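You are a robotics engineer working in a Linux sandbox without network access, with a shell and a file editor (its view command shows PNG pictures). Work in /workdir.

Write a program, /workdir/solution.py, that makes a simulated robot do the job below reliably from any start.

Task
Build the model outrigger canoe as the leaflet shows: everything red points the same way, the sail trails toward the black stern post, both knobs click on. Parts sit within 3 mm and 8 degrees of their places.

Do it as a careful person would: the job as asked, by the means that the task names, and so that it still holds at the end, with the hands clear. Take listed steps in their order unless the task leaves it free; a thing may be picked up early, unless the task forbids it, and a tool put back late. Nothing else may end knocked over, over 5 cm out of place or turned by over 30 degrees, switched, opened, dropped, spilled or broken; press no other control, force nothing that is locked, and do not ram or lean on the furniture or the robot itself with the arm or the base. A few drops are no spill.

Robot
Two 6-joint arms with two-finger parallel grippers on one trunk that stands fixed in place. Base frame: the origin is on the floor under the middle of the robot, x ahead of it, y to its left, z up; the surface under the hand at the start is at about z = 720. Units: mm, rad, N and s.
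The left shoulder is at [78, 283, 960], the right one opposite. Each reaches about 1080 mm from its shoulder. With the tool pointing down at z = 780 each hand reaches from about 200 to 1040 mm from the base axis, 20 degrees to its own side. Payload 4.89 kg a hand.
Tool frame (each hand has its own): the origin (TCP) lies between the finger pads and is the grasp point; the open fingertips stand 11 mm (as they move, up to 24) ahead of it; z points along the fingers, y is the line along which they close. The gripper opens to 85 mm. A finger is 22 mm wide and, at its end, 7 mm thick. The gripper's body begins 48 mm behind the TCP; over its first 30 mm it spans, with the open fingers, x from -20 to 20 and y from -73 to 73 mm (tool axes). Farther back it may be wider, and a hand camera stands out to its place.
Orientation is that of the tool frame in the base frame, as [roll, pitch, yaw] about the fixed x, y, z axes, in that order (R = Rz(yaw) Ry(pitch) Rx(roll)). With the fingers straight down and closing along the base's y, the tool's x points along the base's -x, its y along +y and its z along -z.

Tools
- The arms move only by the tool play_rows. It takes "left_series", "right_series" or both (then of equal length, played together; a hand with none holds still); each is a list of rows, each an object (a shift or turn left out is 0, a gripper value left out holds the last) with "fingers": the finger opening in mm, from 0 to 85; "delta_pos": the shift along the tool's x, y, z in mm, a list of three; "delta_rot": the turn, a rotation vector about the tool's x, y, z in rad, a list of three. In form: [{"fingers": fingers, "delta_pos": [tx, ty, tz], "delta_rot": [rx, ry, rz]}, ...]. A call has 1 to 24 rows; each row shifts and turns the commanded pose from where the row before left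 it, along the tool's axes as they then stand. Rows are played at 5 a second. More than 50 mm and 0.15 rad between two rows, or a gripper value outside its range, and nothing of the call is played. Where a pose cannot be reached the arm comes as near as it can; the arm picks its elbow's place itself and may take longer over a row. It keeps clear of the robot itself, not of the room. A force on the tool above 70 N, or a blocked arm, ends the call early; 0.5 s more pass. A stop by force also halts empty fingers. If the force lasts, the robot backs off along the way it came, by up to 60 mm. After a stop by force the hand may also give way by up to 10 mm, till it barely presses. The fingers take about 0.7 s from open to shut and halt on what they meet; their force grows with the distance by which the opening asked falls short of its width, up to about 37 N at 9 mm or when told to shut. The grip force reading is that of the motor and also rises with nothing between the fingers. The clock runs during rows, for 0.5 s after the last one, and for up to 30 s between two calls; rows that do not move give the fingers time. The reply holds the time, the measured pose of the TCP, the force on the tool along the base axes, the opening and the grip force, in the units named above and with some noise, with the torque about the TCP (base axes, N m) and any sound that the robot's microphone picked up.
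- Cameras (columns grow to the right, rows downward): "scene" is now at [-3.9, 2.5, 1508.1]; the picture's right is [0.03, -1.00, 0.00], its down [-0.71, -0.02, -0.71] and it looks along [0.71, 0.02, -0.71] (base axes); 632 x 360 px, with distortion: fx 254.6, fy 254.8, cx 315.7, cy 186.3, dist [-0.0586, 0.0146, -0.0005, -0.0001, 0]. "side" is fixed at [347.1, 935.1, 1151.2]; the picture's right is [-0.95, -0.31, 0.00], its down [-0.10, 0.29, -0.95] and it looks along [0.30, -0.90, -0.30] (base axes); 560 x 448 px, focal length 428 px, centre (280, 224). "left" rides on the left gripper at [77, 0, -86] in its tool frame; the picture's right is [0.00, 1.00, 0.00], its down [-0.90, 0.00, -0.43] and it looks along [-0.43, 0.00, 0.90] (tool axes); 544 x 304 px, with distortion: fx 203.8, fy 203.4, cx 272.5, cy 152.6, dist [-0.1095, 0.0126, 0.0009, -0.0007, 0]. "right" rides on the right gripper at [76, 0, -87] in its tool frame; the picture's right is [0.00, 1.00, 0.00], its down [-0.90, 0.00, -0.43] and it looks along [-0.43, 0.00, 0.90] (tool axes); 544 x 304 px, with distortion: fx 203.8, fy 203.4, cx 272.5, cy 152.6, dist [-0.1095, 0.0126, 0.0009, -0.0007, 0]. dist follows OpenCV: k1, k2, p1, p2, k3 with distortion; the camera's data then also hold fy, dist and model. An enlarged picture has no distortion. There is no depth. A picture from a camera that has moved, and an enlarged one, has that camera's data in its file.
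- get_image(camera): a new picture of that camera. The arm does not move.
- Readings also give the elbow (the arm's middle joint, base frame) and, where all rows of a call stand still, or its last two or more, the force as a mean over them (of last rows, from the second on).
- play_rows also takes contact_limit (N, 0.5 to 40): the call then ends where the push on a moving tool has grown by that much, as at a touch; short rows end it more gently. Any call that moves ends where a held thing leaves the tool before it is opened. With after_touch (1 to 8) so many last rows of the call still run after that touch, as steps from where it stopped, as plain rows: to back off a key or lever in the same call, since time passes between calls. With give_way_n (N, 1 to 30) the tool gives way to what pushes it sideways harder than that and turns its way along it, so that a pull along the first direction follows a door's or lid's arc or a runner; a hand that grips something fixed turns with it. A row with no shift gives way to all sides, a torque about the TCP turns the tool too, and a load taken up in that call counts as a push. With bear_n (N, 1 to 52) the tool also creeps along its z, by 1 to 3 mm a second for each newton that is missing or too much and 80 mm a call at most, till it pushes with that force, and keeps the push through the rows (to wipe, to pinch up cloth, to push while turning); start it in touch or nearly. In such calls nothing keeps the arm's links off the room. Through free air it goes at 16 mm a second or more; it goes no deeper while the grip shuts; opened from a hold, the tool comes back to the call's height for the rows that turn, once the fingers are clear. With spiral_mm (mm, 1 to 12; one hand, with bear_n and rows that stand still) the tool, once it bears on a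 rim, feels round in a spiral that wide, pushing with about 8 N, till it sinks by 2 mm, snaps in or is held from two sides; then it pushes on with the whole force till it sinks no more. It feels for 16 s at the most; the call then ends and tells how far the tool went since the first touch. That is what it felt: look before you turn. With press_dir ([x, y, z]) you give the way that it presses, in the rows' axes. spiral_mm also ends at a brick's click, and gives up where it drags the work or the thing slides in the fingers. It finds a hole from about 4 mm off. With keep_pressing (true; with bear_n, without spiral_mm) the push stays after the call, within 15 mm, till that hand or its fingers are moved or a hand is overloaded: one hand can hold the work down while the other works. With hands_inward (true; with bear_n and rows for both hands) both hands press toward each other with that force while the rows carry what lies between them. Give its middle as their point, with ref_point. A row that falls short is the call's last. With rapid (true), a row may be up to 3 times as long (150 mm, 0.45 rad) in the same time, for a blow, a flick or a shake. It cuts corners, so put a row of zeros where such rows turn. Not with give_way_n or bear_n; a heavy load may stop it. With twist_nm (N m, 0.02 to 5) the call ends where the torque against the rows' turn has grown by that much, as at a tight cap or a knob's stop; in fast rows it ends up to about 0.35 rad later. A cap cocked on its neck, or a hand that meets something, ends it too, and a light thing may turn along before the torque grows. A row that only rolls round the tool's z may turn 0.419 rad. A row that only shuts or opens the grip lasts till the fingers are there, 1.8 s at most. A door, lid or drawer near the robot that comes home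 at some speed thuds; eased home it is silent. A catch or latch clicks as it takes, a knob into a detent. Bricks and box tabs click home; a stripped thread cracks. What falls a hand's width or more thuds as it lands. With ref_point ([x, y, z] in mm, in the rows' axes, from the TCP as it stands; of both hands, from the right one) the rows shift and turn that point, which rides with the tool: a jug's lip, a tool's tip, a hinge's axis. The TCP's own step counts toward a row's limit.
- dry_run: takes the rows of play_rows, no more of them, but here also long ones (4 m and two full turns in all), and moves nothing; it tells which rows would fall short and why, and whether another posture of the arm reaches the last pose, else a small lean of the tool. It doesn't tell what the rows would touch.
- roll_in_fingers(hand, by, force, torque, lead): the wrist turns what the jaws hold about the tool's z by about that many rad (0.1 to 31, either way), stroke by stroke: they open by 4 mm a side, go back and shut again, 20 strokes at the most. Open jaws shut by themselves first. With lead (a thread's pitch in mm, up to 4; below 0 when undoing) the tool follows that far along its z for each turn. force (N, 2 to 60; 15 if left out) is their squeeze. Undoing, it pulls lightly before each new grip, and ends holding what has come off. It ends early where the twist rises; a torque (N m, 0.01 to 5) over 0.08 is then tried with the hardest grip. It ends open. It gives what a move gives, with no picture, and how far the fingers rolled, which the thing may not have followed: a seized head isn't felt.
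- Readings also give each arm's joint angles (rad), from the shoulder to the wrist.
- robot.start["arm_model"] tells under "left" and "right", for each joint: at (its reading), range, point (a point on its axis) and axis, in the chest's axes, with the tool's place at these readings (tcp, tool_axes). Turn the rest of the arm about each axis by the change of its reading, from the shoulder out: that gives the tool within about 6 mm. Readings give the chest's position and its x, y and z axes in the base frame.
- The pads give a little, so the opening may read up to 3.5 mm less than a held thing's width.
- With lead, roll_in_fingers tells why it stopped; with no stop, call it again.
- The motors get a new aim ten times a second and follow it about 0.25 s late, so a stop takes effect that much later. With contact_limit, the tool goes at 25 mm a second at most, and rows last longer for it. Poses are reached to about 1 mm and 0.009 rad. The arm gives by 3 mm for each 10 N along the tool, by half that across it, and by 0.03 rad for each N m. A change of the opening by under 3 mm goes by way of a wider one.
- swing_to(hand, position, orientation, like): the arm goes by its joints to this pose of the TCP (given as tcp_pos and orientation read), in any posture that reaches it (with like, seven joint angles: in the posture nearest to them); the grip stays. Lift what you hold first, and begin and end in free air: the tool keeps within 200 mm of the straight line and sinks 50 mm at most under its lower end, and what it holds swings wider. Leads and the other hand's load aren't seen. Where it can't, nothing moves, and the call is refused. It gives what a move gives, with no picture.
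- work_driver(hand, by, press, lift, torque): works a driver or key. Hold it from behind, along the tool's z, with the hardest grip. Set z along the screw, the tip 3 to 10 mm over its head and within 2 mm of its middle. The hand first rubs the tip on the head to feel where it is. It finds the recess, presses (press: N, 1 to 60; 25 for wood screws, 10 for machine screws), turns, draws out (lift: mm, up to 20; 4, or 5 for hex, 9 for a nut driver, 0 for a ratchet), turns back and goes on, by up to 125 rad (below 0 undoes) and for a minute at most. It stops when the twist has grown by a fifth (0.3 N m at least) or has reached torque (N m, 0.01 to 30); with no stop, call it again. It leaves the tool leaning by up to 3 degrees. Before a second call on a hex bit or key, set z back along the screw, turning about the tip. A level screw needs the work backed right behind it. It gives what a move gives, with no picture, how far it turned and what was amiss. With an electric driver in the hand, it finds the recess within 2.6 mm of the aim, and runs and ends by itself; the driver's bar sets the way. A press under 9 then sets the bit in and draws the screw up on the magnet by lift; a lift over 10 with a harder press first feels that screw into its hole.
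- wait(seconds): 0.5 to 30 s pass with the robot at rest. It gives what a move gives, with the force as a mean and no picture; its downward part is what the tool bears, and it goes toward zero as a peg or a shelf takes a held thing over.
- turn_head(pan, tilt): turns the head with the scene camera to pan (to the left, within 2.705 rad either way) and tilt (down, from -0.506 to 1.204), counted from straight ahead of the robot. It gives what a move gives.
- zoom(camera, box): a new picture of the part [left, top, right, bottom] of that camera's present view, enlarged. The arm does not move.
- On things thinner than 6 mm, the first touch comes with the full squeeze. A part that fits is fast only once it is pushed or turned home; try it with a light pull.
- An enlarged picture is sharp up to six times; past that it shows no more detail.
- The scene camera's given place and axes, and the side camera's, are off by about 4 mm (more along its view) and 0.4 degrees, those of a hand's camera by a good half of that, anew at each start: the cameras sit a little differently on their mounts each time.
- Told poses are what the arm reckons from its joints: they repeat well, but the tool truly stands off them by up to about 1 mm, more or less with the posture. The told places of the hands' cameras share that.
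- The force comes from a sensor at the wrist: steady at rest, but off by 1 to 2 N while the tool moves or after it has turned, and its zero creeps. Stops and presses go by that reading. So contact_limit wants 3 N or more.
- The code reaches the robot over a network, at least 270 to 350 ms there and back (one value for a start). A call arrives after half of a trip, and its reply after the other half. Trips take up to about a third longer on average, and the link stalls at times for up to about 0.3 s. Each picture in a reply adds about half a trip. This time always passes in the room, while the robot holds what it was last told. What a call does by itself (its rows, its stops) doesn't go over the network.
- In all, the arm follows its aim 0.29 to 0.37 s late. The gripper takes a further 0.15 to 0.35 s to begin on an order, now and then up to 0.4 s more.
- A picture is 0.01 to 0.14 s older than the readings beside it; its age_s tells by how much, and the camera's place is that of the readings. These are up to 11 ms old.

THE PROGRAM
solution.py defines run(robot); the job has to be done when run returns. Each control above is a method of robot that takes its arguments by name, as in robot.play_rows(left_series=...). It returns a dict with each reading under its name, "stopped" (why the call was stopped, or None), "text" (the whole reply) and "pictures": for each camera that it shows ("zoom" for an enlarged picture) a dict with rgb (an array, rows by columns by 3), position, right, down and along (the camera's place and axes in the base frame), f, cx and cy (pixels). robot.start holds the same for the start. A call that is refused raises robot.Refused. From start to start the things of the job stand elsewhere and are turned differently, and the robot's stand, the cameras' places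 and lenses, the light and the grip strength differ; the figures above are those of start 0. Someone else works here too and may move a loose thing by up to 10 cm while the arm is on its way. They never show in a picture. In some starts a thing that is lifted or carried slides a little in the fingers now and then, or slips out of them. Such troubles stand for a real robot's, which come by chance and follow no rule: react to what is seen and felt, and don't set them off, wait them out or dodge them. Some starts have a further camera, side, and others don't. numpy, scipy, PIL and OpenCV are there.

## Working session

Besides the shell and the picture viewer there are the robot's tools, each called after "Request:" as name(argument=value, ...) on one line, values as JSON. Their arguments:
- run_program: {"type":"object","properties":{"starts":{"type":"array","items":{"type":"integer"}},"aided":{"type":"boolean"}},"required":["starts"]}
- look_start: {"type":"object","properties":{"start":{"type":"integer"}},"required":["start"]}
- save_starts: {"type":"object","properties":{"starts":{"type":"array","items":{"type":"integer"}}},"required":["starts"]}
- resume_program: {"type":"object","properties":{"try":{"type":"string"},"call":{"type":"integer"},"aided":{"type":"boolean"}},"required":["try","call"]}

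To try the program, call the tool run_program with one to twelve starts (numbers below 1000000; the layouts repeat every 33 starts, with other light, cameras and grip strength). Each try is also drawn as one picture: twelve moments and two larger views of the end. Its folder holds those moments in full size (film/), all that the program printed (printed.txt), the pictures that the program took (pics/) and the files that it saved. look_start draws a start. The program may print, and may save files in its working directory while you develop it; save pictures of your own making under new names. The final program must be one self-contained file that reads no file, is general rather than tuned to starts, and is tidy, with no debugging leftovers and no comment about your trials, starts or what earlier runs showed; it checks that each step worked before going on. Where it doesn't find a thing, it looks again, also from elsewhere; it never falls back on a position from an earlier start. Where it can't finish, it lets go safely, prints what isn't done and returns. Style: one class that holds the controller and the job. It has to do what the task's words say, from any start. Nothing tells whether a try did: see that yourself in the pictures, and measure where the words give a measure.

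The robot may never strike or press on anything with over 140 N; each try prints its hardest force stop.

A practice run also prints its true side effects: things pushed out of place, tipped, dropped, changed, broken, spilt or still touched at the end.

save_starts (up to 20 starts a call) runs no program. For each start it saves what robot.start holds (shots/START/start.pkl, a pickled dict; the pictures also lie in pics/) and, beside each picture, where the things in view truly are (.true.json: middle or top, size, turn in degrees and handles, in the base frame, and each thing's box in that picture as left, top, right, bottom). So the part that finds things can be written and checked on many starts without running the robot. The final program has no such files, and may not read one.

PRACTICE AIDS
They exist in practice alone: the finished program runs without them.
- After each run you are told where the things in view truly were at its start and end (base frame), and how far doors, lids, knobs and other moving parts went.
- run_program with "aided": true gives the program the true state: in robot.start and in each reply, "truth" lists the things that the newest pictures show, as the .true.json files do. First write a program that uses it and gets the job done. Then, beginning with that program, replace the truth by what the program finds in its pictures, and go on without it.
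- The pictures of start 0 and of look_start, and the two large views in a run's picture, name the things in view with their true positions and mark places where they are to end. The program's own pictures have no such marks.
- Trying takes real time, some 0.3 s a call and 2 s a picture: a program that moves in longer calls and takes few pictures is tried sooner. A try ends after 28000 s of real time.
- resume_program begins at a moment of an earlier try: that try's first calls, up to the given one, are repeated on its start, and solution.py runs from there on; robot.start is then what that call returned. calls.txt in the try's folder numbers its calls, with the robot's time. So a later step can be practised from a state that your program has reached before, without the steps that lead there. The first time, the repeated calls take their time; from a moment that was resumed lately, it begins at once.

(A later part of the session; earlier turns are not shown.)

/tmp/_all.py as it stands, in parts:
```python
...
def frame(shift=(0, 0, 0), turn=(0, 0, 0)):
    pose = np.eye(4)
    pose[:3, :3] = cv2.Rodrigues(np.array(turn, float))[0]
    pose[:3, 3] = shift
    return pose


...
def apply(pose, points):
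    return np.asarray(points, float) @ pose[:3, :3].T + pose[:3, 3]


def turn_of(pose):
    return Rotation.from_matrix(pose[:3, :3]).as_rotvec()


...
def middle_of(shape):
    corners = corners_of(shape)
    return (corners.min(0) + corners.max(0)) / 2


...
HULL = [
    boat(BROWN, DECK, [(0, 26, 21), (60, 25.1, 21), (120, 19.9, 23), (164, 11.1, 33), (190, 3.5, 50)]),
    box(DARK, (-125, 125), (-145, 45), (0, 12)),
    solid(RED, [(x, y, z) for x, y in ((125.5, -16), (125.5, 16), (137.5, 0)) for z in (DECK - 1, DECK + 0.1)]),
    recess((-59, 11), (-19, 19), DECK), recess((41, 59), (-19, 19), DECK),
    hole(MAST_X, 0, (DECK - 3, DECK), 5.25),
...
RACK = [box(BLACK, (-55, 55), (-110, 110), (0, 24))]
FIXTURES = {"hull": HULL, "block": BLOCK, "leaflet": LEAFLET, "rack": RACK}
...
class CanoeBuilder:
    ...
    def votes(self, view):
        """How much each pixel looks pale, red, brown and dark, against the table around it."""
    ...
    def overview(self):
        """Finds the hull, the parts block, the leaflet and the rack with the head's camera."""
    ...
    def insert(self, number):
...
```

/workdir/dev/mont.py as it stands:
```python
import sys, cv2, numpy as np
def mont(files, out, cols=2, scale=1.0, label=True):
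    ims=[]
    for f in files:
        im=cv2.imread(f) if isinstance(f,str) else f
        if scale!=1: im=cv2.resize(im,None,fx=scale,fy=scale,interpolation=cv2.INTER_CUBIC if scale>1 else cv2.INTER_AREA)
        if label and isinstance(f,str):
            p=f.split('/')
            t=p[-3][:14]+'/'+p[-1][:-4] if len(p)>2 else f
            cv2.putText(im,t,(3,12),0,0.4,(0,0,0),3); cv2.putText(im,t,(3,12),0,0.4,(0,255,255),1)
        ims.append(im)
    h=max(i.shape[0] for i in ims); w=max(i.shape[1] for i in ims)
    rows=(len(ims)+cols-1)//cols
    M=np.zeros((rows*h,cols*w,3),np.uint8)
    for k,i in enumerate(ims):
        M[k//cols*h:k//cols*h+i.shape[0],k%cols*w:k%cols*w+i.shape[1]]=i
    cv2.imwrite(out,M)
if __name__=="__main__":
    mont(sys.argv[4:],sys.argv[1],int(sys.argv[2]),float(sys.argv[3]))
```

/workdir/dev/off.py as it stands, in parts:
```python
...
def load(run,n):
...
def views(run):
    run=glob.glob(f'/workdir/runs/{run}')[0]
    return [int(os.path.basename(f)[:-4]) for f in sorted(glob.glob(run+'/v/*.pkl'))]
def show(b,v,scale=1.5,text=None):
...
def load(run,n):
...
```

```bash
cd /workdir && cat dev/dbg.py dev/t_job.py dev/off.py dev/ed.py dev/lg.sh dev/see.py dev/why.py dev/tx.py dev/build.py; ls; ls -d runs/* 2>/dev/null | tail -30
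```

```text
# ================= debugging aids (development builds only)
import pickle, time, os, traceback
cv2.setNumThreads(1)
np.set_printoptions(suppress=True, precision=1, linewidth=200)
NAMES = {'outrigger float': 'float', 'boom knob': 'knob', 'canoe seat': 'seat', 'canoe hull': 'hull', 'parts block': 'block', 'plug rack': 'rack'}
LOG = None
def log(*a):
    global LOG
    LOG = LOG or open('log.txt', 'w')
    print(*a, file=LOG, flush=True)

class Proxy:
    def __init__(s, robot):
        s.r, s.start, s.Refused, s.n = robot, robot.start, robot.Refused, 0
        s.truth = robot.start.get('truth') or []; s.truth0 = s.truth; s.t = 0; s.pic = None
    def __getattr__(s, name):
        def call(**kw):
            r = getattr(s.r, name)(**kw); s.n += 1
            s.t = r.get('time_s', s.t)
            if r.get('pictures'):
                s.pic = list(r['pictures'].values())[0]
                s.truth = r.get('truth') or []
            if r.get('stopped') and 'as much as was asked' not in r['stopped']: log(f'  [{s.n}] stopped:', r['stopped'])
            for k in r:
                if 'sound' in k or 'heard' in k or 'went' in k or 'microphone' in k: log(f'  [{s.n}]', k, r[k])
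            if 'reach' in r.get('text', ''): log(f'  [{s.n}] TEXT', r['text'][:300])
            with open('texts.txt', 'a') as f: print(f'--- {s.n} {name}', {k: v for k, v in kw.items() if 'series' not in k}, '\n' + r.get('text', ''), file=f)
            return r
        return call

class Debug(CanoeBuilder):
    def __init__(self, robot):
        super().__init__(Proxy(robot)); os.makedirs('v', exist_ok=True)
    def world(self):
        pack = lambda p: p and {k: (v.name if k == 'kind' else v) for k, v in vars(p).items()}
        return dict(state={k: v for k, v in self.state.items() if k != 'pictures'}, aim=dict(self.aim), mount=dict(self.mount), trim=self.trim, table=self.table,
                    fixtures=dict(self.fixtures), loose=[pack(p) for p in self.loose], built={k: pack(p) for k, p in self.built.items()}, held=pack(self.held),
                    lenses={c: {k: (v if k != 'rgb' else v.shape) for k, v in l.items()} for c, l in self.lenses.items()})
    def look(self, camera, *a):
        view = super().look(camera, *a)
        view.n = self.robot.n
        pic = {k: v for k, v in self.robot.pic.items() if k != 'rgb'}
        pickle.dump(dict(camera=camera, pic=pic, pose=view.pose, world=self.world(), truth=self.robot.truth, truth0=self.robot.truth0,
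                         stack=[f.name for f in traceback.extract_stack()[-6:-1]]), open(f'v/{view.n:03d}.pkl', 'wb'))
        return view
    def error(self, name, shape, pose, truth):
        c = apply(pose, middle_of(shape))
        d = [c - t['centre'] for t in truth if NAMES.get(t['name'], t['name']) == name]
        return min(d, key=norm) if d else None
    def report(self, tag, truth=None):
        truth = truth or self.robot.truth0
        log(f'[{self.robot.n}] t={self.robot.t:.0f} cpu={time.process_time():.0f}', tag, 'missing', self.missing())
        for name, pose in self.fixtures.items():
            log('   ', name, pose[:3, 3], np.degrees(turn_of(pose)), 'err', self.error(name, FIXTURES[name], pose, truth))
        for p in self.loose:
            log('   ', p.kind.name, apply(p.pose, middle_of(p.kind.shape)), 'up', p.pose[2, :3], 'b %.2f' % p.belief, 'err', self.error(p.kind.name, p.kind.shape, p.pose, truth))
    def at(self): return f'[{self.robot.n} t={self.robot.t:.0f} c={time.process_time():.0f}]'
    def diff(self, a, b, ref=None):
        "b relative to a: shift and turn in the hull's axes (or ref's)"
        R = (self.fixtures['hull'] if ref is None else ref)[:3, :3]
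        return ('%s %s°' % ((np.round(R.T @ (b[:3, 3] - a[:3, 3]), 1) + 0).tolist(), (np.round(np.degrees(R.T @ turn_of(b @ inv(a))), 1) + 0).tolist())).replace(', ', ',')
    def force(self, hand): return np.round(self.fixtures['hull'][:3, :3].T @ self.state[hand + '_contact_force'], 1).tolist()
    def pick(self, route):
        p = route.part
        log(self.at(), 'PICK', p.kind.name, route.hand, 'cost %.1f' % route.cost, route.change and route.change.__name__, 'w', route.width, 'tilt %.0f' % np.degrees(np.arccos(min(1, -route.tool[2, 2]))),
            'at', apply(p.pose, middle_of(p.kind.shape)), 'b %.2f' % p.belief, 'err', self.error(p.kind.name, p.kind.shape, p.pose, self.robot.truth))
        super().pick(route)
    def grasp(self, hand, kind, tool, grip, width):
        h = super().grasp(hand, kind, tool, grip, width)
        log(self.at(), '  grasped', hand, 'w', self.opening(hand), 'miss', self.diff(tool, self.tool(hand)), 'F', self.force(hand))
        return h
    def measure_grip(self, view):
        a = self.held_pose(); f = super().measure_grip(view); k = self.held.kind
        log(self.at(), ' hand', self.diff(a, self.held_pose(), self.tool(self.held.hand)), 's%.2f' % f.support, 'w', self.opening(self.held.hand), 'err0', self.error(k.name, k.shape, a, self.robot.truth), 'err', self.error(k.name, k.shape, self.held_pose(), self.robot.truth), self.tt(k.name, a), self.note)
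        self.note = ''
        return f
    def tt(self, name, pose):
        T = [t for t in self.robot.truth if NAMES.get(t['name'], t['name']) == name]
        t = min(T, key=lambda t: norm(pose[:3, 3] - t['centre']), default=None)
        return t and 'yaw %d tilt %d' % (t['yaw'], t['tilt'])
    note = ''
    def measure_place(self, view, number):
        a = self.place_of(number); p = super().measure_place(view, number)
        self.note = '| hull %s s%.2f' % (self.diff(a, p).split(' ')[0], self.last.support)
        return p
    def trace_peck(self, place): log('      off', self.diff(place, self.held_pose()), 'F', self.force(self.held.hand))
    def trace_verify(self, view, number, f, place):
        p = self.built[number]
        log(self.at(), '  VERIFY', self.is_home(view, f.pose, place), self.diff(place, f.pose), 'b %.2f seen %.2f' % (f.belief, f.seen), 'goal-truth', self.error(p.kind.name, p.kind.shape, p.pose, self.robot.truth), self.tt(p.kind.name, p.pose), self.note)
    def trace_trouble(self, t): log(self.at(), 'TROUBLE', t, [f.name for f in traceback.extract_tb(t.__traceback__)][1:])
    def inspect(self, point, *a):
        super().inspect(point, *a); log(self.at(), 'inspected', np.round(point), 'missing', self.missing())
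    def checkpoint(self, n):
        pickle.dump(self.world(), open(f'v/step{n}.w', 'wb')); log(self.at(), 'STEP', n, STEPS[n][0])
    def resume(self, path):
        w = pickle.load(open(path, 'rb'))
        unpack = lambda p: p and SimpleNamespace(**{k: (KINDS[v] if k == 'kind' else v) for k, v in p.items()})
        for k in ('aim', 'mount', 'trim', 'table', 'fixtures'): setattr(self, k, w[k])
        self.loose = [unpack(p) for p in w['loose']]; self.built = {k: unpack(p) for k, p in w['built'].items()}; self.held = unpack(w['held'])
        self.lenses = {c: {k: (np.zeros(v, np.uint8) if k == 'rgb' else v) for k, v in l.items()} for c, l in w['lenses'].items()}
        self.state = w['state']
TRIES = 4
class Job(Debug):
    def prepare(self):
        super().prepare(); self.report('prepared'); log('table', self.table)
    def complete(self, n):
        self.checkpoint(n); return super().complete(n)
    def look_round(self):
        super().look_round()
        if self.built: self.report('looked round', self.robot.truth)
    def click_on(self, *a):
        log(self.at(), 'CLICK_ON'); super().click_on(*a)
    def lay_aside(self):
        log(self.at(), 'LAY_ASIDE'); super().lay_aside()
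def run(robot):
    try: Job(robot).work()
    except Exception:
        log(traceback.format_exc()); print('CRASHED')
"offline helpers: load the fragments as class Builder"
import glob,pickle,sys,time,os
sys.path.insert(0,'/workdir/dev')
from mont import mont
_src=''.join(open(f).read() for f in sorted(glob.glob('/workdir/src/*.py')))
if 'class CanoeBuilder' not in _src: _src=open('/workdir/src/00_head.py').read()+'class CanoeBuilder:\n'+''.join(open(f).read() for f in sorted(glob.glob('/workdir/src/2*.py')))
open('/tmp/_all.py','w').write(_src); exec(compile(_src,'/tmp/_all.py','exec'))
np.set_printoptions(suppress=True,precision=2,linewidth=200)
def bare():
    b=CanoeBuilder.__new__(CanoeBuilder); b.random=np.random.default_rng(0); return b
def told(p): return axes_frame(p['position'],np.array(p['down']),np.array(p['along']))
NAMES={'outrigger float':'float','boom knob':'knob','canoe seat':'seat'}
def true_pose(t):
    n=NAMES.get(t['name'],t['name']); sh={'canoe hull':HULL,'parts block':BLOCK,'leaflet':LEAFLET,'plug rack':RACK}.get(n) or SHAPES.get(n)
    if sh is None: return n,None,[]
    R=frame(t['centre'],Z*np.radians(t['yaw'])); m=frame(-middle_of(sh))
    if t['tilt']>60: return n,sh,[R@frame(turn=a*np.pi/2)@m for a in (X,-X,Y)]
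    return n,sh,[R@frame(turn=Y*np.radians(t['tilt'])*(-1 if n=='sail' else 1))@m]
def draw(b,view,items,scale=2,crop=True,size=None,text=None):
    im=cv2.resize((view.level[:,:,::-1]**.8*255).astype(np.uint8),None,fx=scale,fy=scale,interpolation=cv2.INTER_CUBIC); A=[]
    for k,(sh,T) in enumerate(items):
        px=b.outline(view,sh,T,items[:k]+items[k+1:])[1]; px=np.rint((px+.5)*scale-.5).astype(int); A.append(px)
        im[px[:,1],px[:,0]]=(0,255,0) if k==0 else (255,128,0)
    if crop and len(A[0]):
        lo=np.maximum(A[0].min(0)-25,0); hi=A[0].max(0)+25; im=im[lo[1]:hi[1],lo[0]:hi[0]].copy()
    if size:
        k=min(size[0]/im.shape[1],size[1]/im.shape[0])
        if abs(k-1)>.15 and scale==2: return draw(b,view,items,min(2*k,6)*1.001,crop,size,text)
        im=im[:size[1],:size[0]].copy()
    if text: cv2.putText(im,text,(2,12),0,.42,(0,0,0),3); cv2.putText(im,text,(2,12),0,.42,(0,255,255),1)
    return im

def unpack(p):
    if p is None: return None
    return SimpleNamespace(**{k:(KINDS[v] if k=='kind' else v) for k,v in p.items()})
def restore(w):
    b=bare()
    for k in ('state','aim','mount','trim','table','fixtures'): setattr(b,k,w[k])
    b.loose=[unpack(p) for p in w['loose']]; b.built={k:unpack(p) for k,p in w['built'].items()}; b.held=unpack(w['held'])
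    b.lenses={c:{k:(np.zeros(v,np.uint8) if k=='rgb' else v) for k,v in l.items()} for c,l in w['lenses'].items()}
    for k,v in w.get('extra',{}).items(): setattr(b,k,v)
    return b
def load(run,n):
    "-> builder (as before that view was used), view, record"
    run=run if '/' in run else glob.glob(f'/workdir/runs/{run}')[0]
    d=pickle.load(open(f'{run}/v/{n:03d}.pkl','rb')); b=restore(d['world'])
    L=sorted(int(os.path.basename(f)[:-4]) for f in glob.glob(run+'/v/*.pkl'))
    pic=dict(d['pic'],rgb=cv2.imread(sorted(glob.glob(run+'/pics/*_zoom.png'),key=lambda f:int(os.path.basename(f).split('_')[0]))[-len(L):][L.index(n)])[:,:,::-1].copy())
    v=b.make_view(pic,d['pose'])
    for hand in SIDE:
        if hand==d['camera'] or norm(b.tool(hand)[:3,3]-d['pose'][:3,3])<300: v.blinds.append((finger_shape(b.opening(hand)),b.tool(hand)))
    return b,v,d
def views(run):
    run=glob.glob(f'/workdir/runs/{run}')[0]
    return [int(os.path.basename(f)[:-4]) for f in sorted(glob.glob(run+'/v/*.pkl'))]
def show(b,v,scale=1.5,text=None):
    im=cv2.resize((v.level[:,:,::-1]**.8*255).astype(np.uint8),None,fx=scale,fy=scale,interpolation=cv2.INTER_CUBIC)
    for p in [*b.loose,*b.built.values()]:
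        px=b.outline(v,p.kind.shape,p.pose,[])[1]; px=np.rint((px+.5)*scale-.5).astype(int)
        if len(px):
            im[px[:,1],px[:,0]]=(0,255,0)
            if p in [q for q in b.loose if q is p]:
                for c,t in (((0,0,0),3),((0,255,255),1)): cv2.putText(im,'%s %.2f'%(p.kind.name[:5],p.belief),tuple(int(a) for a in px.min(0)-(5,3)),0,.36,c,t)
    for n,T in b.fixtures.items():
        px=b.outline(v,FIXTURES[n],T,[])[1]; px=np.rint((px+.5)*scale-.5).astype(int); im[px[:,1],px[:,0]]=(255,128,0)
    if text:
        for c,t in (((0,0,0),3),((255,255,255),1)): cv2.putText(im,text,(2,12),0,.42,c,t)
    return im
_load=load
def load(run,n):
    "old runs: rebuild the rigid camera mount"
    b,v,d=_load(run,n)
    if isinstance(b.trim,dict):
        for m in views(run)[7:9]:
            if m<n:
                c,w,e=_load(run,m); h=e['camera']; b.mount=dict(b.mount); b.mount[h]=inv(c.tool(h))@c.told_pose(e['pic'])@b.trim[h]
        if d['camera'] in SIDE: v.pose=b.tool(d['camera'])@b.mount[d['camera']]
        b.trim=b.trim['scene']
        for k,p in b.built.items(): p.pose=b.place_of(k)
    return b,v,d
def dd(a,b_,R=None):
    R=(a if R is None else R)[:3,:3]
    return '%s %s°'%(np.round(R.T@(b_[:3,3]-a[:3,3]),1).tolist(),np.round(np.degrees(R.T@turn_of(b_@inv(a))),1).tolist())
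def at_truth(kind,pose,d):
    c=apply(pose,middle_of(kind.shape))
    e=min([np.array(t['centre'])-c for t in d['truth'] if NAMES.get(t['name'],t['name'])==kind.name],key=norm)
    return frame(e)@pose
def rectify(b,v,P,xs,zs,y=0,k=6,gain=1,gamma=.5,shape=None,step=10):
    "picture laid on the plane y of pose P; x right, z up"
    gx,gz=np.meshgrid(np.arange(xs[0]*k,xs[1]*k)/k,np.arange(zs[1]*k,zs[0]*k,-1)/k)
    px=b.project(v,apply(P,np.stack([gx,0*gx+y,gz],2))).astype(np.float32)
    im=(np.clip(cv2.remap(v.level,px,None,cv2.INTER_CUBIC)*gain,0,1)[:,:,::-1]**gamma*255).astype(np.uint8).copy()
    for x in range(int(np.ceil(xs[0]/step))*step,xs[1],step):
        im[::4,(x-xs[0])*k]=(0,255,255); cv2.putText(im,str(x),((x-xs[0])*k+1,10),0,.33,(0,255,255),1)
    for z in range(int(np.floor(zs[0]/step))*step+step,zs[1],step):
        im[(zs[1]-z)*k,::4]=(0,255,255); cv2.putText(im,str(z),(0,(zs[1]-z)*k-1),0,.33,(0,255,255),1)
    if shape:
        q=b.outline(v,shape,P,[])[1]; eye=apply(inv(P),v.pose[:3,3]); r=b.rays(v,q)@P[:3,:3]; p=eye+r*((y-eye[1])/r[:,1:2])
        for a in p: cv2.circle(im,(int((a[0]-xs[0])*k),int((zs[1]-a[2])*k)),0,(0,0,255))
    return im
import re,glob
def _which(test):
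    fs=[f for f in sorted(glob.glob('/workdir/src/*.py')) if test(open(f).read())]; assert len(fs)==1,fs; return fs[0]
def sub(a,b,f=None):
    f=f or _which(lambda s:a in s); s=open(f).read(); assert s.count(a)==1,(f,a,s.count(a)); open(f,'w').write(s.replace(a,b))
def method(name,new,f=None):
    pat=r'^    def %s\(.*?(?=^    (?:def |@|# ---)|^\ndef |\Z)'%name
    f=f or _which(lambda s:re.search(pat,s,re.S|re.M)); s=open(f).read(); m=re.search(pat,s,re.S|re.M)
    new=new.strip('\n')
    open(f,'w').write(s[:m.start()]+(new+('\n\n' if m.end()<len(s) else '\n') if new else '')+s[m.end():])
#!/bin/bash
# lg.sh RUN STEP [maxlines]
awk -v s="STEP $2 " 'index($0,s){p=1} /Traceback/{exit} p' /workdir/runs/$1/log.txt | sed -e 's/ c=[0-9]*//' -e 's/  */ /g' -e 's/\[ /[/g' | head -${3:-30} | cut -c1-200
"python3 dev/see.py RUN scale cols n n n ... : views with the world as known after them"
exec(open('/workdir/dev/off.py').read())
run=sys.argv[1]; L=views(run); ims=[]
for n in map(int,sys.argv[4:]):
    b,v,d=load(run,n); b2=load(run,L[min(L.index(n)+1,len(L)-1)])[0]
    ims.append(show(b2,v,float(sys.argv[2]),f"{n} {d['stack'][-1]}"))
if ims: mont(ims,'/tmp/m.png',int(sys.argv[3]))
else: print([(n,load(run,n)[2]['stack'][-1]) for n in L])
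def why(b,part,skews=((0,0),),top=6):
    "the least bad takes"
    g=grips_of(part.kind.name); out=[]
    names=list(b.fixtures)+[p.kind.name for p in (*b.loose,*b.built.values()) if p is not part]+['keep '+n for n in b.fixtures if n in KEEP_OUT]
    for turn,lean in skews:
      W=g.widths/np.cos(turn)+22*np.tan(abs(turn))+8*abs(lean)
      G=g.poses@[frame(Z*(20-abs(lean)*(w/2+12)),X*lean) for w in g.widths]
      for S in part.kind.same:
        tools=part.pose@S@G; tools[...,:3]=frame(turn=Z*turn)@tools[...,:3]; tools[...,3]-=20*tools[...,2]
        for hand in SIDE:
          for T,w,w0 in zip(tools,W,g.widths):
            if T[2,2]>0.05 or (lean and w0>26) or (turn and w0>65): continue
            hb=hand_balls(opening_for(w))
            if (carried(T[None],hb)[0,:,2]-hb[:,3]).min()<b.table-.1: continue
            P=np.array([frame(Z*u)@T@frame(-Z*k) for k,u in ((0,0),(BACK_OFF,0),(0,LIFT))])
            j,good=joints_for(hand,P)
            if not good.all(): continue
            c,r=b.arm_balls(hand,j,hb); hit=[]
            for n,B,m in [*zip(names,b.bodies(part)+b.keep_out(),[3]*99),('self',(part.kind.shape,part.pose),2)]:
                gg=gap_to_bodies(c[:m].reshape(-1,1,3),[0],[B],np.full(m*len(r),14.)) if 0 else None
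                if gap_to_bodies(c[:m],r,[B],np.ones(m)).min()<=0:
                    each=[gap_to_bodies(c[:m,[i]],r[[i]],[B],np.ones(m)).min() for i in range(len(r))] if len(hit)<2 else [-50]
                    hit.append((round(min(each),1),n,int(np.argmin(each))-32))
            out.append((min(hit)[0] if hit else 0,hand,w0,turn,lean,round(np.degrees(np.arccos(-T[2,2]))),[(a,n,'arm' if i<0 else hb[i].round().tolist()) for a,n,i in hit]))
    for o in sorted(out,key=lambda o:-o[0])[:top]: print(str(o).replace('np.float64',''))
"tx.py RUN hand n...: short form of the replies"
import sys,re
T=open(f'/workdir/runs/{sys.argv[1]}/texts.txt').read().split('--- ')[1:]; h=sys.argv[2]
for n in sys.argv[3:]:
    a,_,b=n.partition('-')
    for k in range(int(a),int(b or a)+1):
        L=T[k-1].splitlines()
        if 'zoom' in L[0]: continue
        print(' '.join(re.sub(r'^\w+: ','',l) if ': ' in l and not l[0].isdigit() else l for l in L if not re.match(r'(left|right)_(joint|elbow|orient)|chest|head|'+('left' if h=='right' else 'right'),l)).replace(', ',',')[:330])
"python3 dev/build.py [extra.py ...]  -> solution.py (no argument: the clean program)"
import glob,sys
src=''.join(open(f).read() for f in sorted(glob.glob('/workdir/src/*.py')))
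for f in sys.argv[1:]: src+='\n\n'+open(f).read()
compile(src,'solution.py','exec')
open('/workdir/solution.py','w').write(src)
print(len(src.splitlines()),'lines')
data
dev
pics
runs
shots
solution.py
src
start0
runs/011_start1
runs/011_start6
runs/012_start0
runs/012_start10
runs/012_start14
runs/012_start3
runs/013_start12
runs/013_start15
runs/013_start19
runs/013_start2
runs/013_start33
runs/013_start4
runs/013_start41
runs/013_start44
runs/013_start49
runs/013_start5
runs/013_start7
runs/013_start9
runs/014_start12
runs/014_start13
runs/014_start15
runs/014_start17
runs/014_start18
runs/014_start19
runs/014_start2
runs/014_start33
runs/014_start4
runs/014_start41
runs/014_start44
runs/014_start49
```

```bash
cd /workdir && ls runs/014_start4 runs/014_start4/film; grep -n "stopped" runs/014_start4/log.txt | head -20; head -30 runs/014_start4/log.txt | cut -c1-160
```

```text
runs/014_start4:
calls.txt
film
film.png
log.txt
pics
printed.txt
solution.py
texts.txt
v

runs/014_start4/film:
00_0s.png
01_51s.png
02_146s.png
03_257s.png
04_511s.png
05_796s.png
06_1121s.png
07_1364s.png
08_1795s.png
09_2042s.png
10_2419s.png
11_2514s.png
[28 t=90 c=42] inspected [935. 108. 729.] missing ['strut', 'knob', 'stern post', 'prow board', 'mast', 'sail']
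[31 t=105 c=45] inspected [ 814. -582.  729.] missing ['strut', 'knob', 'stern post', 'prow board', 'mast', 'sail']
[33 t=112 c=46] inspected [1174. -432.  729.] missing ['strut', 'knob', 'stern post', 'prow board', 'mast', 'sail']
[35 t=116 c=48] inspected [ 935. -132.  729.] missing ['strut', 'stern post', 'prow board', 'mast', 'sail']
[37 t=122 c=50] inspected [ 904. -312.  729.] missing ['strut', 'stern post', 'prow board', 'mast', 'sail']
[39 t=127 c=51] inspected [ 964. -582.  729.] missing ['strut', 'stern post', 'prow board', 'mast', 'sail']
[41 t=132 c=55] inspected [ 724. -402.  729.] missing ['strut', 'stern post', 'prow board', 'mast', 'sail']
[43 t=139 c=58] inspected [ 545. -192.  729.] missing ['strut', 'stern post', 'prow board', 'mast', 'sail']
[45 t=146 c=59] inspected [1235.  -13.  729.] missing ['strut', 'stern post', 'prow board', 'mast', 'sail']
[47 t=151 c=59] inspected [1235. -223.  729.] missing ['strut', 'stern post', 'prow board', 'mast', 'sail']
[49 t=156 c=63] inspected [845. -72. 729.] missing ['strut', 'stern post', 'mast', 'sail']
[51 t=161 c=68] inspected [ 725. -192.  729.] missing ['strut', 'stern post', 'mast', 'sail']
[54 t=176 c=75] inspected [995.  78. 729.] missing ['strut', 'stern post', 'mast', 'sail']
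[57 t=191 c=77] inspected [ 634. -612.  729.] missing ['strut', 'stern post', 'mast', 'sail']
[59 t=198 c=77] inspected [1144. -612.  728.] missing ['strut', 'stern post', 'mast', 'sail']
[61 t=202 c=80] inspected [ 994. -402.  729.] missing ['strut', 'stern post', 'mast', 'sail']
[64 t=212 c=82] inspected [545. 258. 729.] missing ['strut', 'stern post', 'mast', 'sail']
[66 t=218 c=87] inspected [755. 258. 729.] missing ['stern post', 'mast', 'sail']
[68 t=226 c=89] inspected [875. 198. 729.] missing ['stern post', 'mast', 'sail']
[71 t=234 c=89] inspected [ 844. -582.  729.] missing ['stern post', 'mast', 'sail']
[73 t=240 c=91] inspected [935. -42. 729.] missing ['stern post', 'mast', 'sail']
[75 t=245 c=92] inspected [ 935. -252.  729.] missing ['stern post', 'mast', 'sail']
[77 t=248 c=96] inspected [ 754. -402.  729.] missing ['stern post', 'mast', 'sail']
[79 t=257 c=98] inspected [1234. -313.  729.] missing ['stern post', 'mast', 'sail']
[81 t=264 c=99] inspected [1235.  -13.  729.] missing ['stern post', 'mast', 'sail']
[83 t=270 c=102] inspected [ 994. -582.  729.] missing ['stern post', 'mast', 'sail']
[85 t=278 c=105] inspected [ 545. -192.  729.] missing ['stern post', 'mast', 'sail']
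[87 t=286 c=106] inspected [ 664. -612.  729.] missing ['stern post', 'mast', 'sail']
[89 t=291 c=113] inspected [ 755. -102.  729.] missing ['stern post', 'mast', 'sail']
[92 t=307 c=116] inspected [1055.  168.  729.] missing ['stern post', 'mast', 'sail']
```

```bash
cd /workdir && python3 -c "
import cv2,sys
sys.path.insert(0,'dev')
from mont import mont
import glob
F=sorted(glob.glob('runs/014_start4/film/*'))[:4]
ims=[cv2.imread(f) for f in F]; print([i.shape for i in ims])
mont([cv2.resize(i,None,fx=640/i.shape[1],fy=640/i.shape[1]) for i in ims],'/tmp/m.png',2)
"
```

```text
[(400, 640, 3), (400, 640, 3), (400, 640, 3), (400, 640, 3)]
```

View /tmp/m.png

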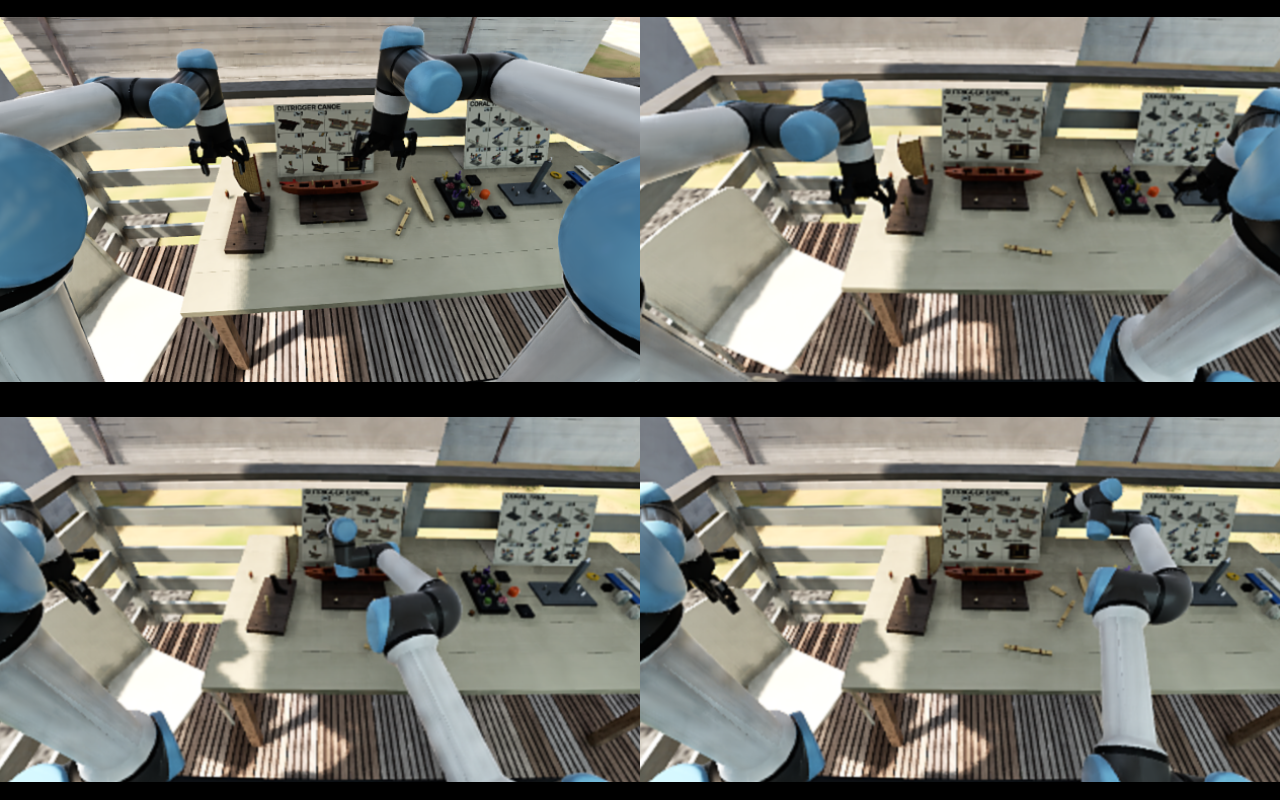

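```bash
cd /workdir && cat > dev/ov.py <<'E'
"overview beliefs on saved first views"
exec(open('/workdir/dev/off.py').read())
class R:
    Refused=KeyError
    def __init__(s,b): s.b=b
    def turn_head(s,**k): return s.b.state
    def get_image(s,**k): return {'pictures':{'scene':s.b.lenses['scene']}}
runs=[os.path.basename(r) for p in sys.argv[1:] for r in sorted(glob.glob('/workdir/runs/'+p)) if os.path.isdir(r+'/v')]
for run in runs:
    n=views(run)[0]; b,v,d=load(run,n); b.robot=R(b); b.park=lambda h:None; b.look=lambda *a:v
    out=[]; chk=b.check
    def check(view,shape,*a):
        f=chk(view,shape,*a); out.append(('H' if shape is HULL else 'R' if shape is RACK else 'B')+'%.2f/%.2f'%(f.belief,f.support)); return f
    b.check=check; t=time.time()
    try: b.overview()
    except RuntimeError as e: out.append(str(e))
    N={'hull':'canoe hull','block':'parts block','rack':'plug rack','leaflet':'leaflet'}
    err={k:[int(norm((apply(p,middle_of(FIXTURES[k]))-t_['centre'])[:2])) for t_ in d['truth0'] if t_['name']==N[k]] for k,p in b.fixtures.items()}
    print(run,' '.join(out),err,'%.1fs'%(time.time()-t),flush=True)
E
python3 dev/ov.py '01[1-4]*'
```

```text
011_start1 H0.56/0.56 H0.41/0.41 H0.56/0.56 B0.73/0.73 B0.72/0.72 B0.73/0.73 R0.76/0.76 R0.76/0.76 R0.53/0.53 {'hull': [13], 'block': [14], 'rack': [], 'leaflet': []} 1.5s
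011_start6 H0.55/0.55 H0.55/0.55 H0.55/0.55 B0.62/0.62 B0.63/0.63 B0.63/0.63 R0.76/0.76 R0.75/0.75 R0.76/0.76 {'hull': [7], 'block': [7], 'rack': [], 'leaflet': []} 1.5s
012_start0 H0.64/0.64 H0.64/0.64 H0.63/0.63 B0.77/0.77 B0.76/0.76 B0.77/0.77 R0.81/0.81 R0.81/0.81 R0.81/0.81 {'hull': [3], 'block': [2], 'rack': [], 'leaflet': []} 1.4s
012_start10 H0.63/0.63 H0.63/0.63 H0.46/0.46 B0.68/0.68 B0.68/0.68 B0.68/0.68 R0.14/0.14 R0.14/0.14 R0.29/0.29 {'hull': [7], 'block': [6], 'rack': [], 'leaflet': []} 1.9s
012_start14 H0.68/0.68 H0.13/0.15 H0.06/0.14 B0.77/0.77 B0.77/0.77 B0.78/0.78 R0.81/0.81 R0.81/0.81 R0.81/0.81 {'hull': [5], 'block': [8], 'rack': [], 'leaflet': []} 1.3s
012_start3 H0.63/0.63 H0.63/0.63 H0.64/0.64 B0.79/0.79 B0.79/0.79 B0.77/0.77 R0.81/0.81 R0.80/0.80 R0.41/0.41 {'hull': [], 'block': [7], 'rack': [], 'leaflet': []} 1.5s
013_start12 H0.63/0.63 H0.62/0.62 H0.48/0.48 B0.76/0.76 B0.76/0.76 B0.77/0.77 R0.31/0.31 R0.82/0.82 R0.82/0.82 {'hull': [6], 'block': [5], 'rack': [], 'leaflet': []} 1.6s
013_start15 H0.61/0.61 H0.59/0.59 H0.61/0.61 B0.78/0.78 B0.78/0.78 B0.10/0.10 R0.80/0.80 R0.80/0.80 R0.81/0.81 {'hull': [7], 'block': [8], 'rack': [], 'leaflet': [25]} 1.5s
013_start19 H0.57/0.57 H0.56/0.56 H0.39/0.39 B0.76/0.76 B0.76/0.76 B0.76/0.76 R0.79/0.79 R0.80/0.80 R0.79/0.79 {'hull': [], 'block': [4], 'rack': [], 'leaflet': []} 1.2s
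013_start2 H0.68/0.68 H0.68/0.68 H0.67/0.67 B0.33/0.33 B0.78/0.78 B0.17/0.17 R0.82/0.82 R0.82/0.82 R0.82/0.82 {'hull': [7], 'block': [8], 'rack': [], 'leaflet': []} 1.3s
013_start33 H0.55/0.55 H0.55/0.55 H0.22/0.22 B0.74/0.74 B0.18/0.18 B0.21/0.21 R0.78/0.78 R0.78/0.78 R0.78/0.78 {'hull': [], 'block': [5], 'rack': [], 'leaflet': []} 1.3s
013_start4 H0.55/0.55 H0.55/0.55 H0.54/0.54 B0.74/0.74 B0.74/0.74 B0.74/0.74 R0.76/0.76 R0.76/0.76 R0.76/0.76 {'hull': [], 'block': [1], 'rack': [], 'leaflet': []} 0.9s
013_start41 H0.64/0.64 H0.65/0.65 H0.18/0.19 B0.74/0.74 B0.73/0.73 B0.74/0.74 R0.82/0.82 R0.82/0.82 R0.82/0.82 {'hull': [9], 'block': [9], 'rack': [], 'leaflet': []} 1.2s
013_start44 H0.61/0.61 H0.60/0.60 H0.61/0.61 B0.65/0.65 B0.65/0.65 B0.65/0.65 R0.78/0.78 R0.78/0.78 R0.77/0.77 {'hull': [6], 'block': [7], 'rack': [], 'leaflet': []} 1.0s
013_start49 H0.54/0.54 H0.53/0.53 H0.54/0.54 B0.66/0.66 B0.66/0.66 B0.67/0.67 R0.74/0.74 R0.74/0.74 R0.74/0.74 {'hull': [9], 'block': [12], 'rack': [], 'leaflet': []} 1.3s
013_start5 H0.61/0.61 H0.62/0.62 H0.62/0.62 B0.75/0.75 B0.75/0.75 B0.76/0.76 R0.81/0.81 R0.81/0.81 R0.81/0.81 {'hull': [5], 'block': [5], 'rack': [], 'leaflet': []} 1.1s
013_start7 H0.67/0.67 H0.68/0.68 H0.67/0.67 B0.76/0.76 B0.77/0.77 B0.76/0.76 R0.79/0.79 R0.79/0.79 R0.27/0.27 {'hull': [2], 'block': [], 'rack': [], 'leaflet': []} 1.1s
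013_start9 H0.61/0.61 H0.60/0.60 H0.34/0.34 B0.50/0.50 B0.37/0.37 B0.77/0.77 R0.81/0.81 R0.80/0.80 R0.81/0.81 {'hull': [7], 'block': [9], 'rack': [], 'leaflet': []} 1.3s
014_start12 H0.61/0.61 H0.47/0.47 H0.62/0.62 B0.76/0.76 B0.76/0.76 B0.76/0.76 R0.82/0.82 R0.55/0.55 R0.57/0.57 {'hull': [6], 'block': [5], 'rack': [], 'leaflet': []} 1.1s
014_start13 H0.66/0.66 H0.43/0.43 H0.43/0.43 B0.82/0.82 B0.81/0.81 B0.82/0.82 R0.85/0.85 R0.85/0.85 R0.64/0.64 {'hull': [7], 'block': [9], 'rack': [], 'leaflet': []} 1.1s
014_start15 H0.61/0.61 H0.59/0.59 H0.60/0.60 B0.78/0.78 B0.78/0.78 B0.78/0.78 R0.80/0.80 R0.80/0.80 R0.81/0.81 {'hull': [7], 'block': [8], 'rack': [], 'leaflet': [25]} 1.0s
014_start17 H0.63/0.63 H0.62/0.62 H0.62/0.62 B0.73/0.73 B0.73/0.73 B0.73/0.73 R0.75/0.75 R0.76/0.76 R0.76/0.76 {'hull': [5], 'block': [5], 'rack': [], 'leaflet': []} 1.1s
014_start18 H0.63/0.63 H0.64/0.64 H0.63/0.63 B0.77/0.77 B0.77/0.77 B0.77/0.77 R0.80/0.80 R0.81/0.81 R0.56/0.56 {'hull': [4], 'block': [6], 'rack': [], 'leaflet': []} 1.1s
014_start19 H0.55/0.55 H0.54/0.54 H0.55/0.55 B0.76/0.76 B0.76/0.76 B0.76/0.76 R0.80/0.80 R0.80/0.80 R0.56/0.56 {'hull': [], 'block': [4], 'rack': [], 'leaflet': []} 1.1s
014_start2 H0.66/0.66 H0.66/0.66 H0.66/0.66 B0.77/0.77 B0.77/0.77 B0.24/0.24 R0.83/0.83 R0.84/0.84 R0.83/0.83 {'hull': [7], 'block': [8], 'rack': [], 'leaflet': []} 1.2s
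014_start33 H0.57/0.57 H0.57/0.57 H0.32/0.32 B0.74/0.74 B0.14/0.14 B0.74/0.74 R0.77/0.77 R0.76/0.76 R0.37/0.37 {'hull': [], 'block': [5], 'rack': [], 'leaflet': []} 1.2s
014_start4 H0.54/0.54 H0.55/0.55 H0.10/0.10 B0.15/0.15 B0.13/0.13 B0.24/0.24 R0.74/0.74 R0.75/0.75 R0.75/0.75 {'hull': [], 'rack': [], 'leaflet': []} 1.3s
014_start41 H0.64/0.64 H0.65/0.65 H0.12/0.13 B0.74/0.74 B0.73/0.73 B0.74/0.74 R0.82/0.82 R0.81/0.81 R0.81/0.81 {'hull': [9], 'block': [9], 'rack': [], 'leaflet': []} 1.2s
014_start44 H0.61/0.61 H0.60/0.60 H0.61/0.61 B0.65/0.65 B0.65/0.65 B0.65/0.65 R0.78/0.78 R0.78/0.78 R0.77/0.77 {'hull': [6], 'block': [7], 'rack': [], 'leaflet': []} 1.0s
014_start49 H0.53/0.53 H0.54/0.54 H0.54/0.54 B0.67/0.67 B0.66/0.66 B0.67/0.67 R0.74/0.74 R0.74/0.74 R0.74/0.74 {'hull': [9], 'block': [12], 'rack': [], 'leaflet': []} 1.5s
```

```bash
cd /workdir && cat > /tmp/a.py <<'E'
exec(open('/workdir/dev/off.py').read())
ims=[]
for run in ('014_start4','012_start10'):
    b,v,d=load(run,views(run)[0])
    V=b.votes(v); ims.append(show(b,v,1)); ims.append((np.clip(np.dstack([V[...,3],V[...,0]+.4*V[...,2],V[...,0]+V[...,1]+.7*V[...,2]]),0,1)*255).astype(np.uint8))
mont(ims,'/tmp/m.png',2)
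E
python3 /tmp/a.py
```

```text
(no output)
```

View /tmp/m.png

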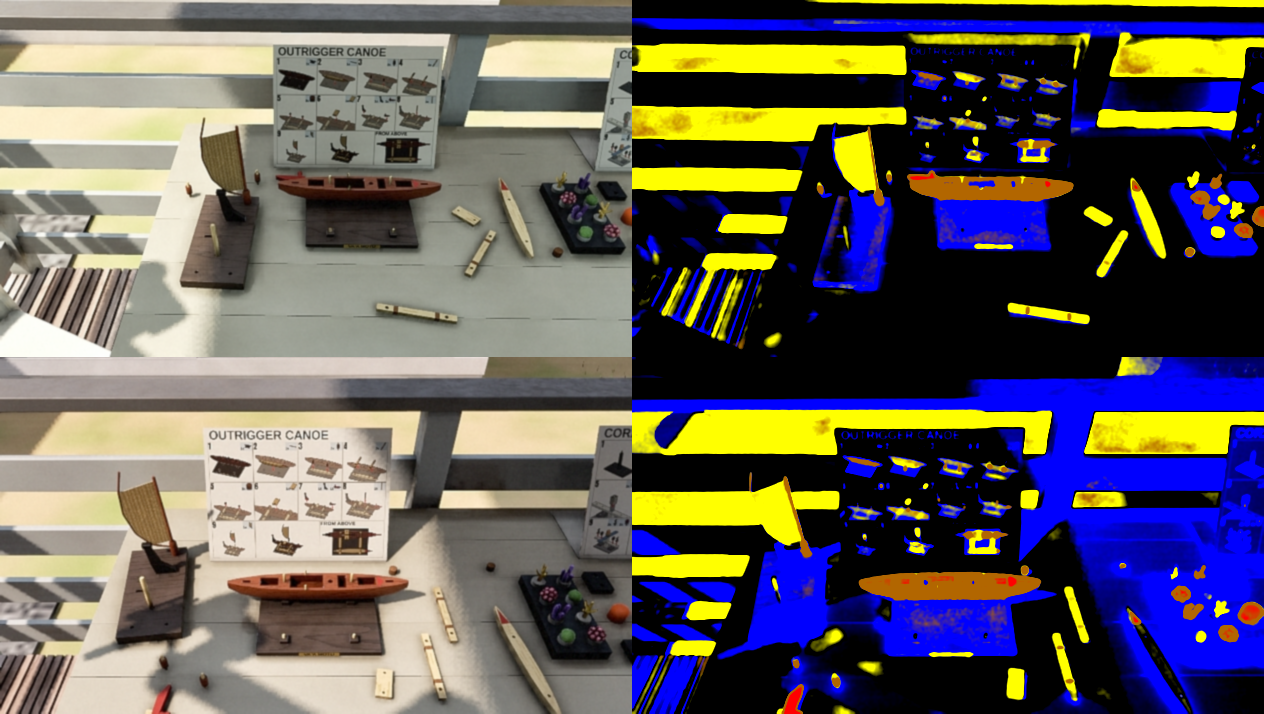

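```bash
cd /workdir && cat > /tmp/a.py <<'E'
exec(open('/workdir/dev/off.py').read())
import json
# true relative places from the shots
for name in ('parts block','plug rack','leaflet'):
    R=[]
    for s in range(20):
        T={}
        for f in glob.glob(f'/workdir/shots/{s}/pics/*.true.json'):
            j=json.load(open(f)); j=j if isinstance(j,list) else j.get('things',j)
            for t in j: T.setdefault(t['name'],[]).append(t)
        if 'canoe hull' in T and name in T:
            h=T['canoe hull'][0]; H=frame(np.array(h['centre'])+(50,0,0),Z*np.radians(h['yaw']))
            t=min(T[name],key=lambda t:norm(np.array(t['centre'])-h['centre']))
            R.append([s,*apply(inv(H),t['centre'])[:2],t['yaw']-h['yaw']])
    print(name); print(np.round(R).astype(int).T)
for run in [os.path.basename(r) for r in sorted(glob.glob('/workdir/runs/01[2-4]*'))]:
    b=load(run,views(run)[7])[0]; H=inv(b.fixtures['hull'])
    print(run,np.round(b.fixtures['hull'][:2,3]),{k:[*np.round((H@p)[:2,3]).astype(int).tolist(),round(np.degrees(turn_of(H@p)[2]))] for k,p in b.fixtures.items() if k!='hull'})
E
python3 /tmp/a.py
```

```text
parts block
[[   0    1    2    5    6    8    9   10   11   12   13   14   15   16   17   18]
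 [-315 -291 -307 -339 -314 -301 -353 -359 -362 -322 -345 -339 -288 -315 -333 -289]
 [ -40  -20  -18 -105  -34  -34  -27   28  -11 -154   45 -139  -84  -40    0  -33]
 [   0    9   -7    5    0    4   -7    7    3    2  -14    0    2    0   -1   -6]]
plug rack
[]
leaflet
[[ 11  15]
 [ 15 -19]
 [243 233]
 [  0   1]]
012_start0 [784.  73.] {'block': [-314, -40, 0], 'rack': [513, -46, 0], 'leaflet': [-14, 142, -2]}
012_start10 [743. -30.] {'block': [-361, 26, 7], 'rack': [519, -48, 0], 'leaflet': [-39, 140, 0]}
012_start14 [836.  26.] {'block': [-342, -141, 0], 'rack': [519, -47, 0], 'leaflet': [-28, 159, -2]}
012_start3 [831.  13.] {'block': [-317, -42, 0], 'rack': [519, -47, 0], 'leaflet': [-30, 152, -3]}
013_start12 [790. -35.] {'block': [-323, -157, 2], 'rack': [517, -46, 0], 'leaflet': [-12, 132, -3]}
013_start15 [791.  73.] {'block': [-289, -86, 2], 'rack': [516, -46, 0], 'leaflet': [-16, 156, 1]}
013_start19 [886.  68.] {'block': [-310, -48, 4], 'rack': [516, -46, 0], 'leaflet': [14, 145, -1]}
013_start2 [742.  67.] {'block': [-309, -20, -7], 'rack': [518, -48, 0], 'leaflet': [11, 138, -2]}
013_start33 [782.  73.] {'block': [-314, -41, 0], 'rack': [514, -44, 0], 'leaflet': [-15, 141, -1]}
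013_start4 [ 881. -130.] {'block': [-305, -128, -2], 'rack': [509, -44, 0], 'leaflet': [-1, 145, 1]}
013_start41 [785. -39.] {'block': [-300, -34, 3], 'rack': [516, -47, 0], 'leaflet': [3, 146, 1]}
013_start44 [ 784. -123.] {'block': [-360, -9, 3], 'rack': [513, -47, 0], 'leaflet': [17, 150, 0]}
013_start49 [776. -33.] {'block': [-312, -38, 0], 'rack': [509, -46, 0], 'leaflet': [-25, 143, 0]}
013_start5 [890. -30.] {'block': [-339, -108, 6], 'rack': [514, -46, 0], 'leaflet': [-86, 101, 2]}
013_start7 [785. -28.] {'block': [-316, -41, 0], 'rack': [512, -45, 0], 'leaflet': [-3, 152, -1]}
013_start9 [742.  23.] {'block': [-356, -29, -7], 'rack': [518, -48, 0], 'leaflet': [35, 124, -3]}
014_start12 [789. -35.] {'block': [-323, -156, 2], 'rack': [517, -47, 0], 'leaflet': [-12, 132, -3]}
014_start13 [741. -85.] {'block': [-346, 43, -14], 'rack': [515, -47, 0], 'leaflet': [-3, 161, -1]}
014_start15 [791.  73.] {'block': [-289, -86, 2], 'rack': [516, -46, 0], 'leaflet': [-16, 156, 1]}
014_start17 [732.  24.] {'block': [-335, -1, -1], 'rack': [513, -45, 0], 'leaflet': [-16, 147, 1]}
014_start18 [836.  15.] {'block': [-288, -33, -6], 'rack': [514, -46, 0], 'leaflet': [35, 114, -11]}
014_start19 [886.  68.] {'block': [-310, -48, 4], 'rack': [516, -46, 0], 'leaflet': [15, 145, -1]}
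014_start2 [742.  67.] {'block': [-309, -20, -7], 'rack': [518, -48, 0], 'leaflet': [11, 138, -2]}
014_start33 [782.  73.] {'block': [-314, -40, 0], 'rack': [514, -46, 0], 'leaflet': [-15, 142, -2]}
014_start4 [ 881. -130.] {'rack': [509, -44, 0], 'leaflet': [-1, 145, 1]}
014_start41 [785. -39.] {'block': [-300, -34, 3], 'rack': [516, -47, 0], 'leaflet': [3, 146, 0]}
014_start44 [ 784. -123.] {'block': [-360, -9, 3], 'rack': [513, -47, 0], 'leaflet': [17, 150, 0]}
014_start49 [776. -33.] {'block': [-312, -38, 0], 'rack': [509, -46, 0], 'leaflet': [-24, 142, 0]}
```

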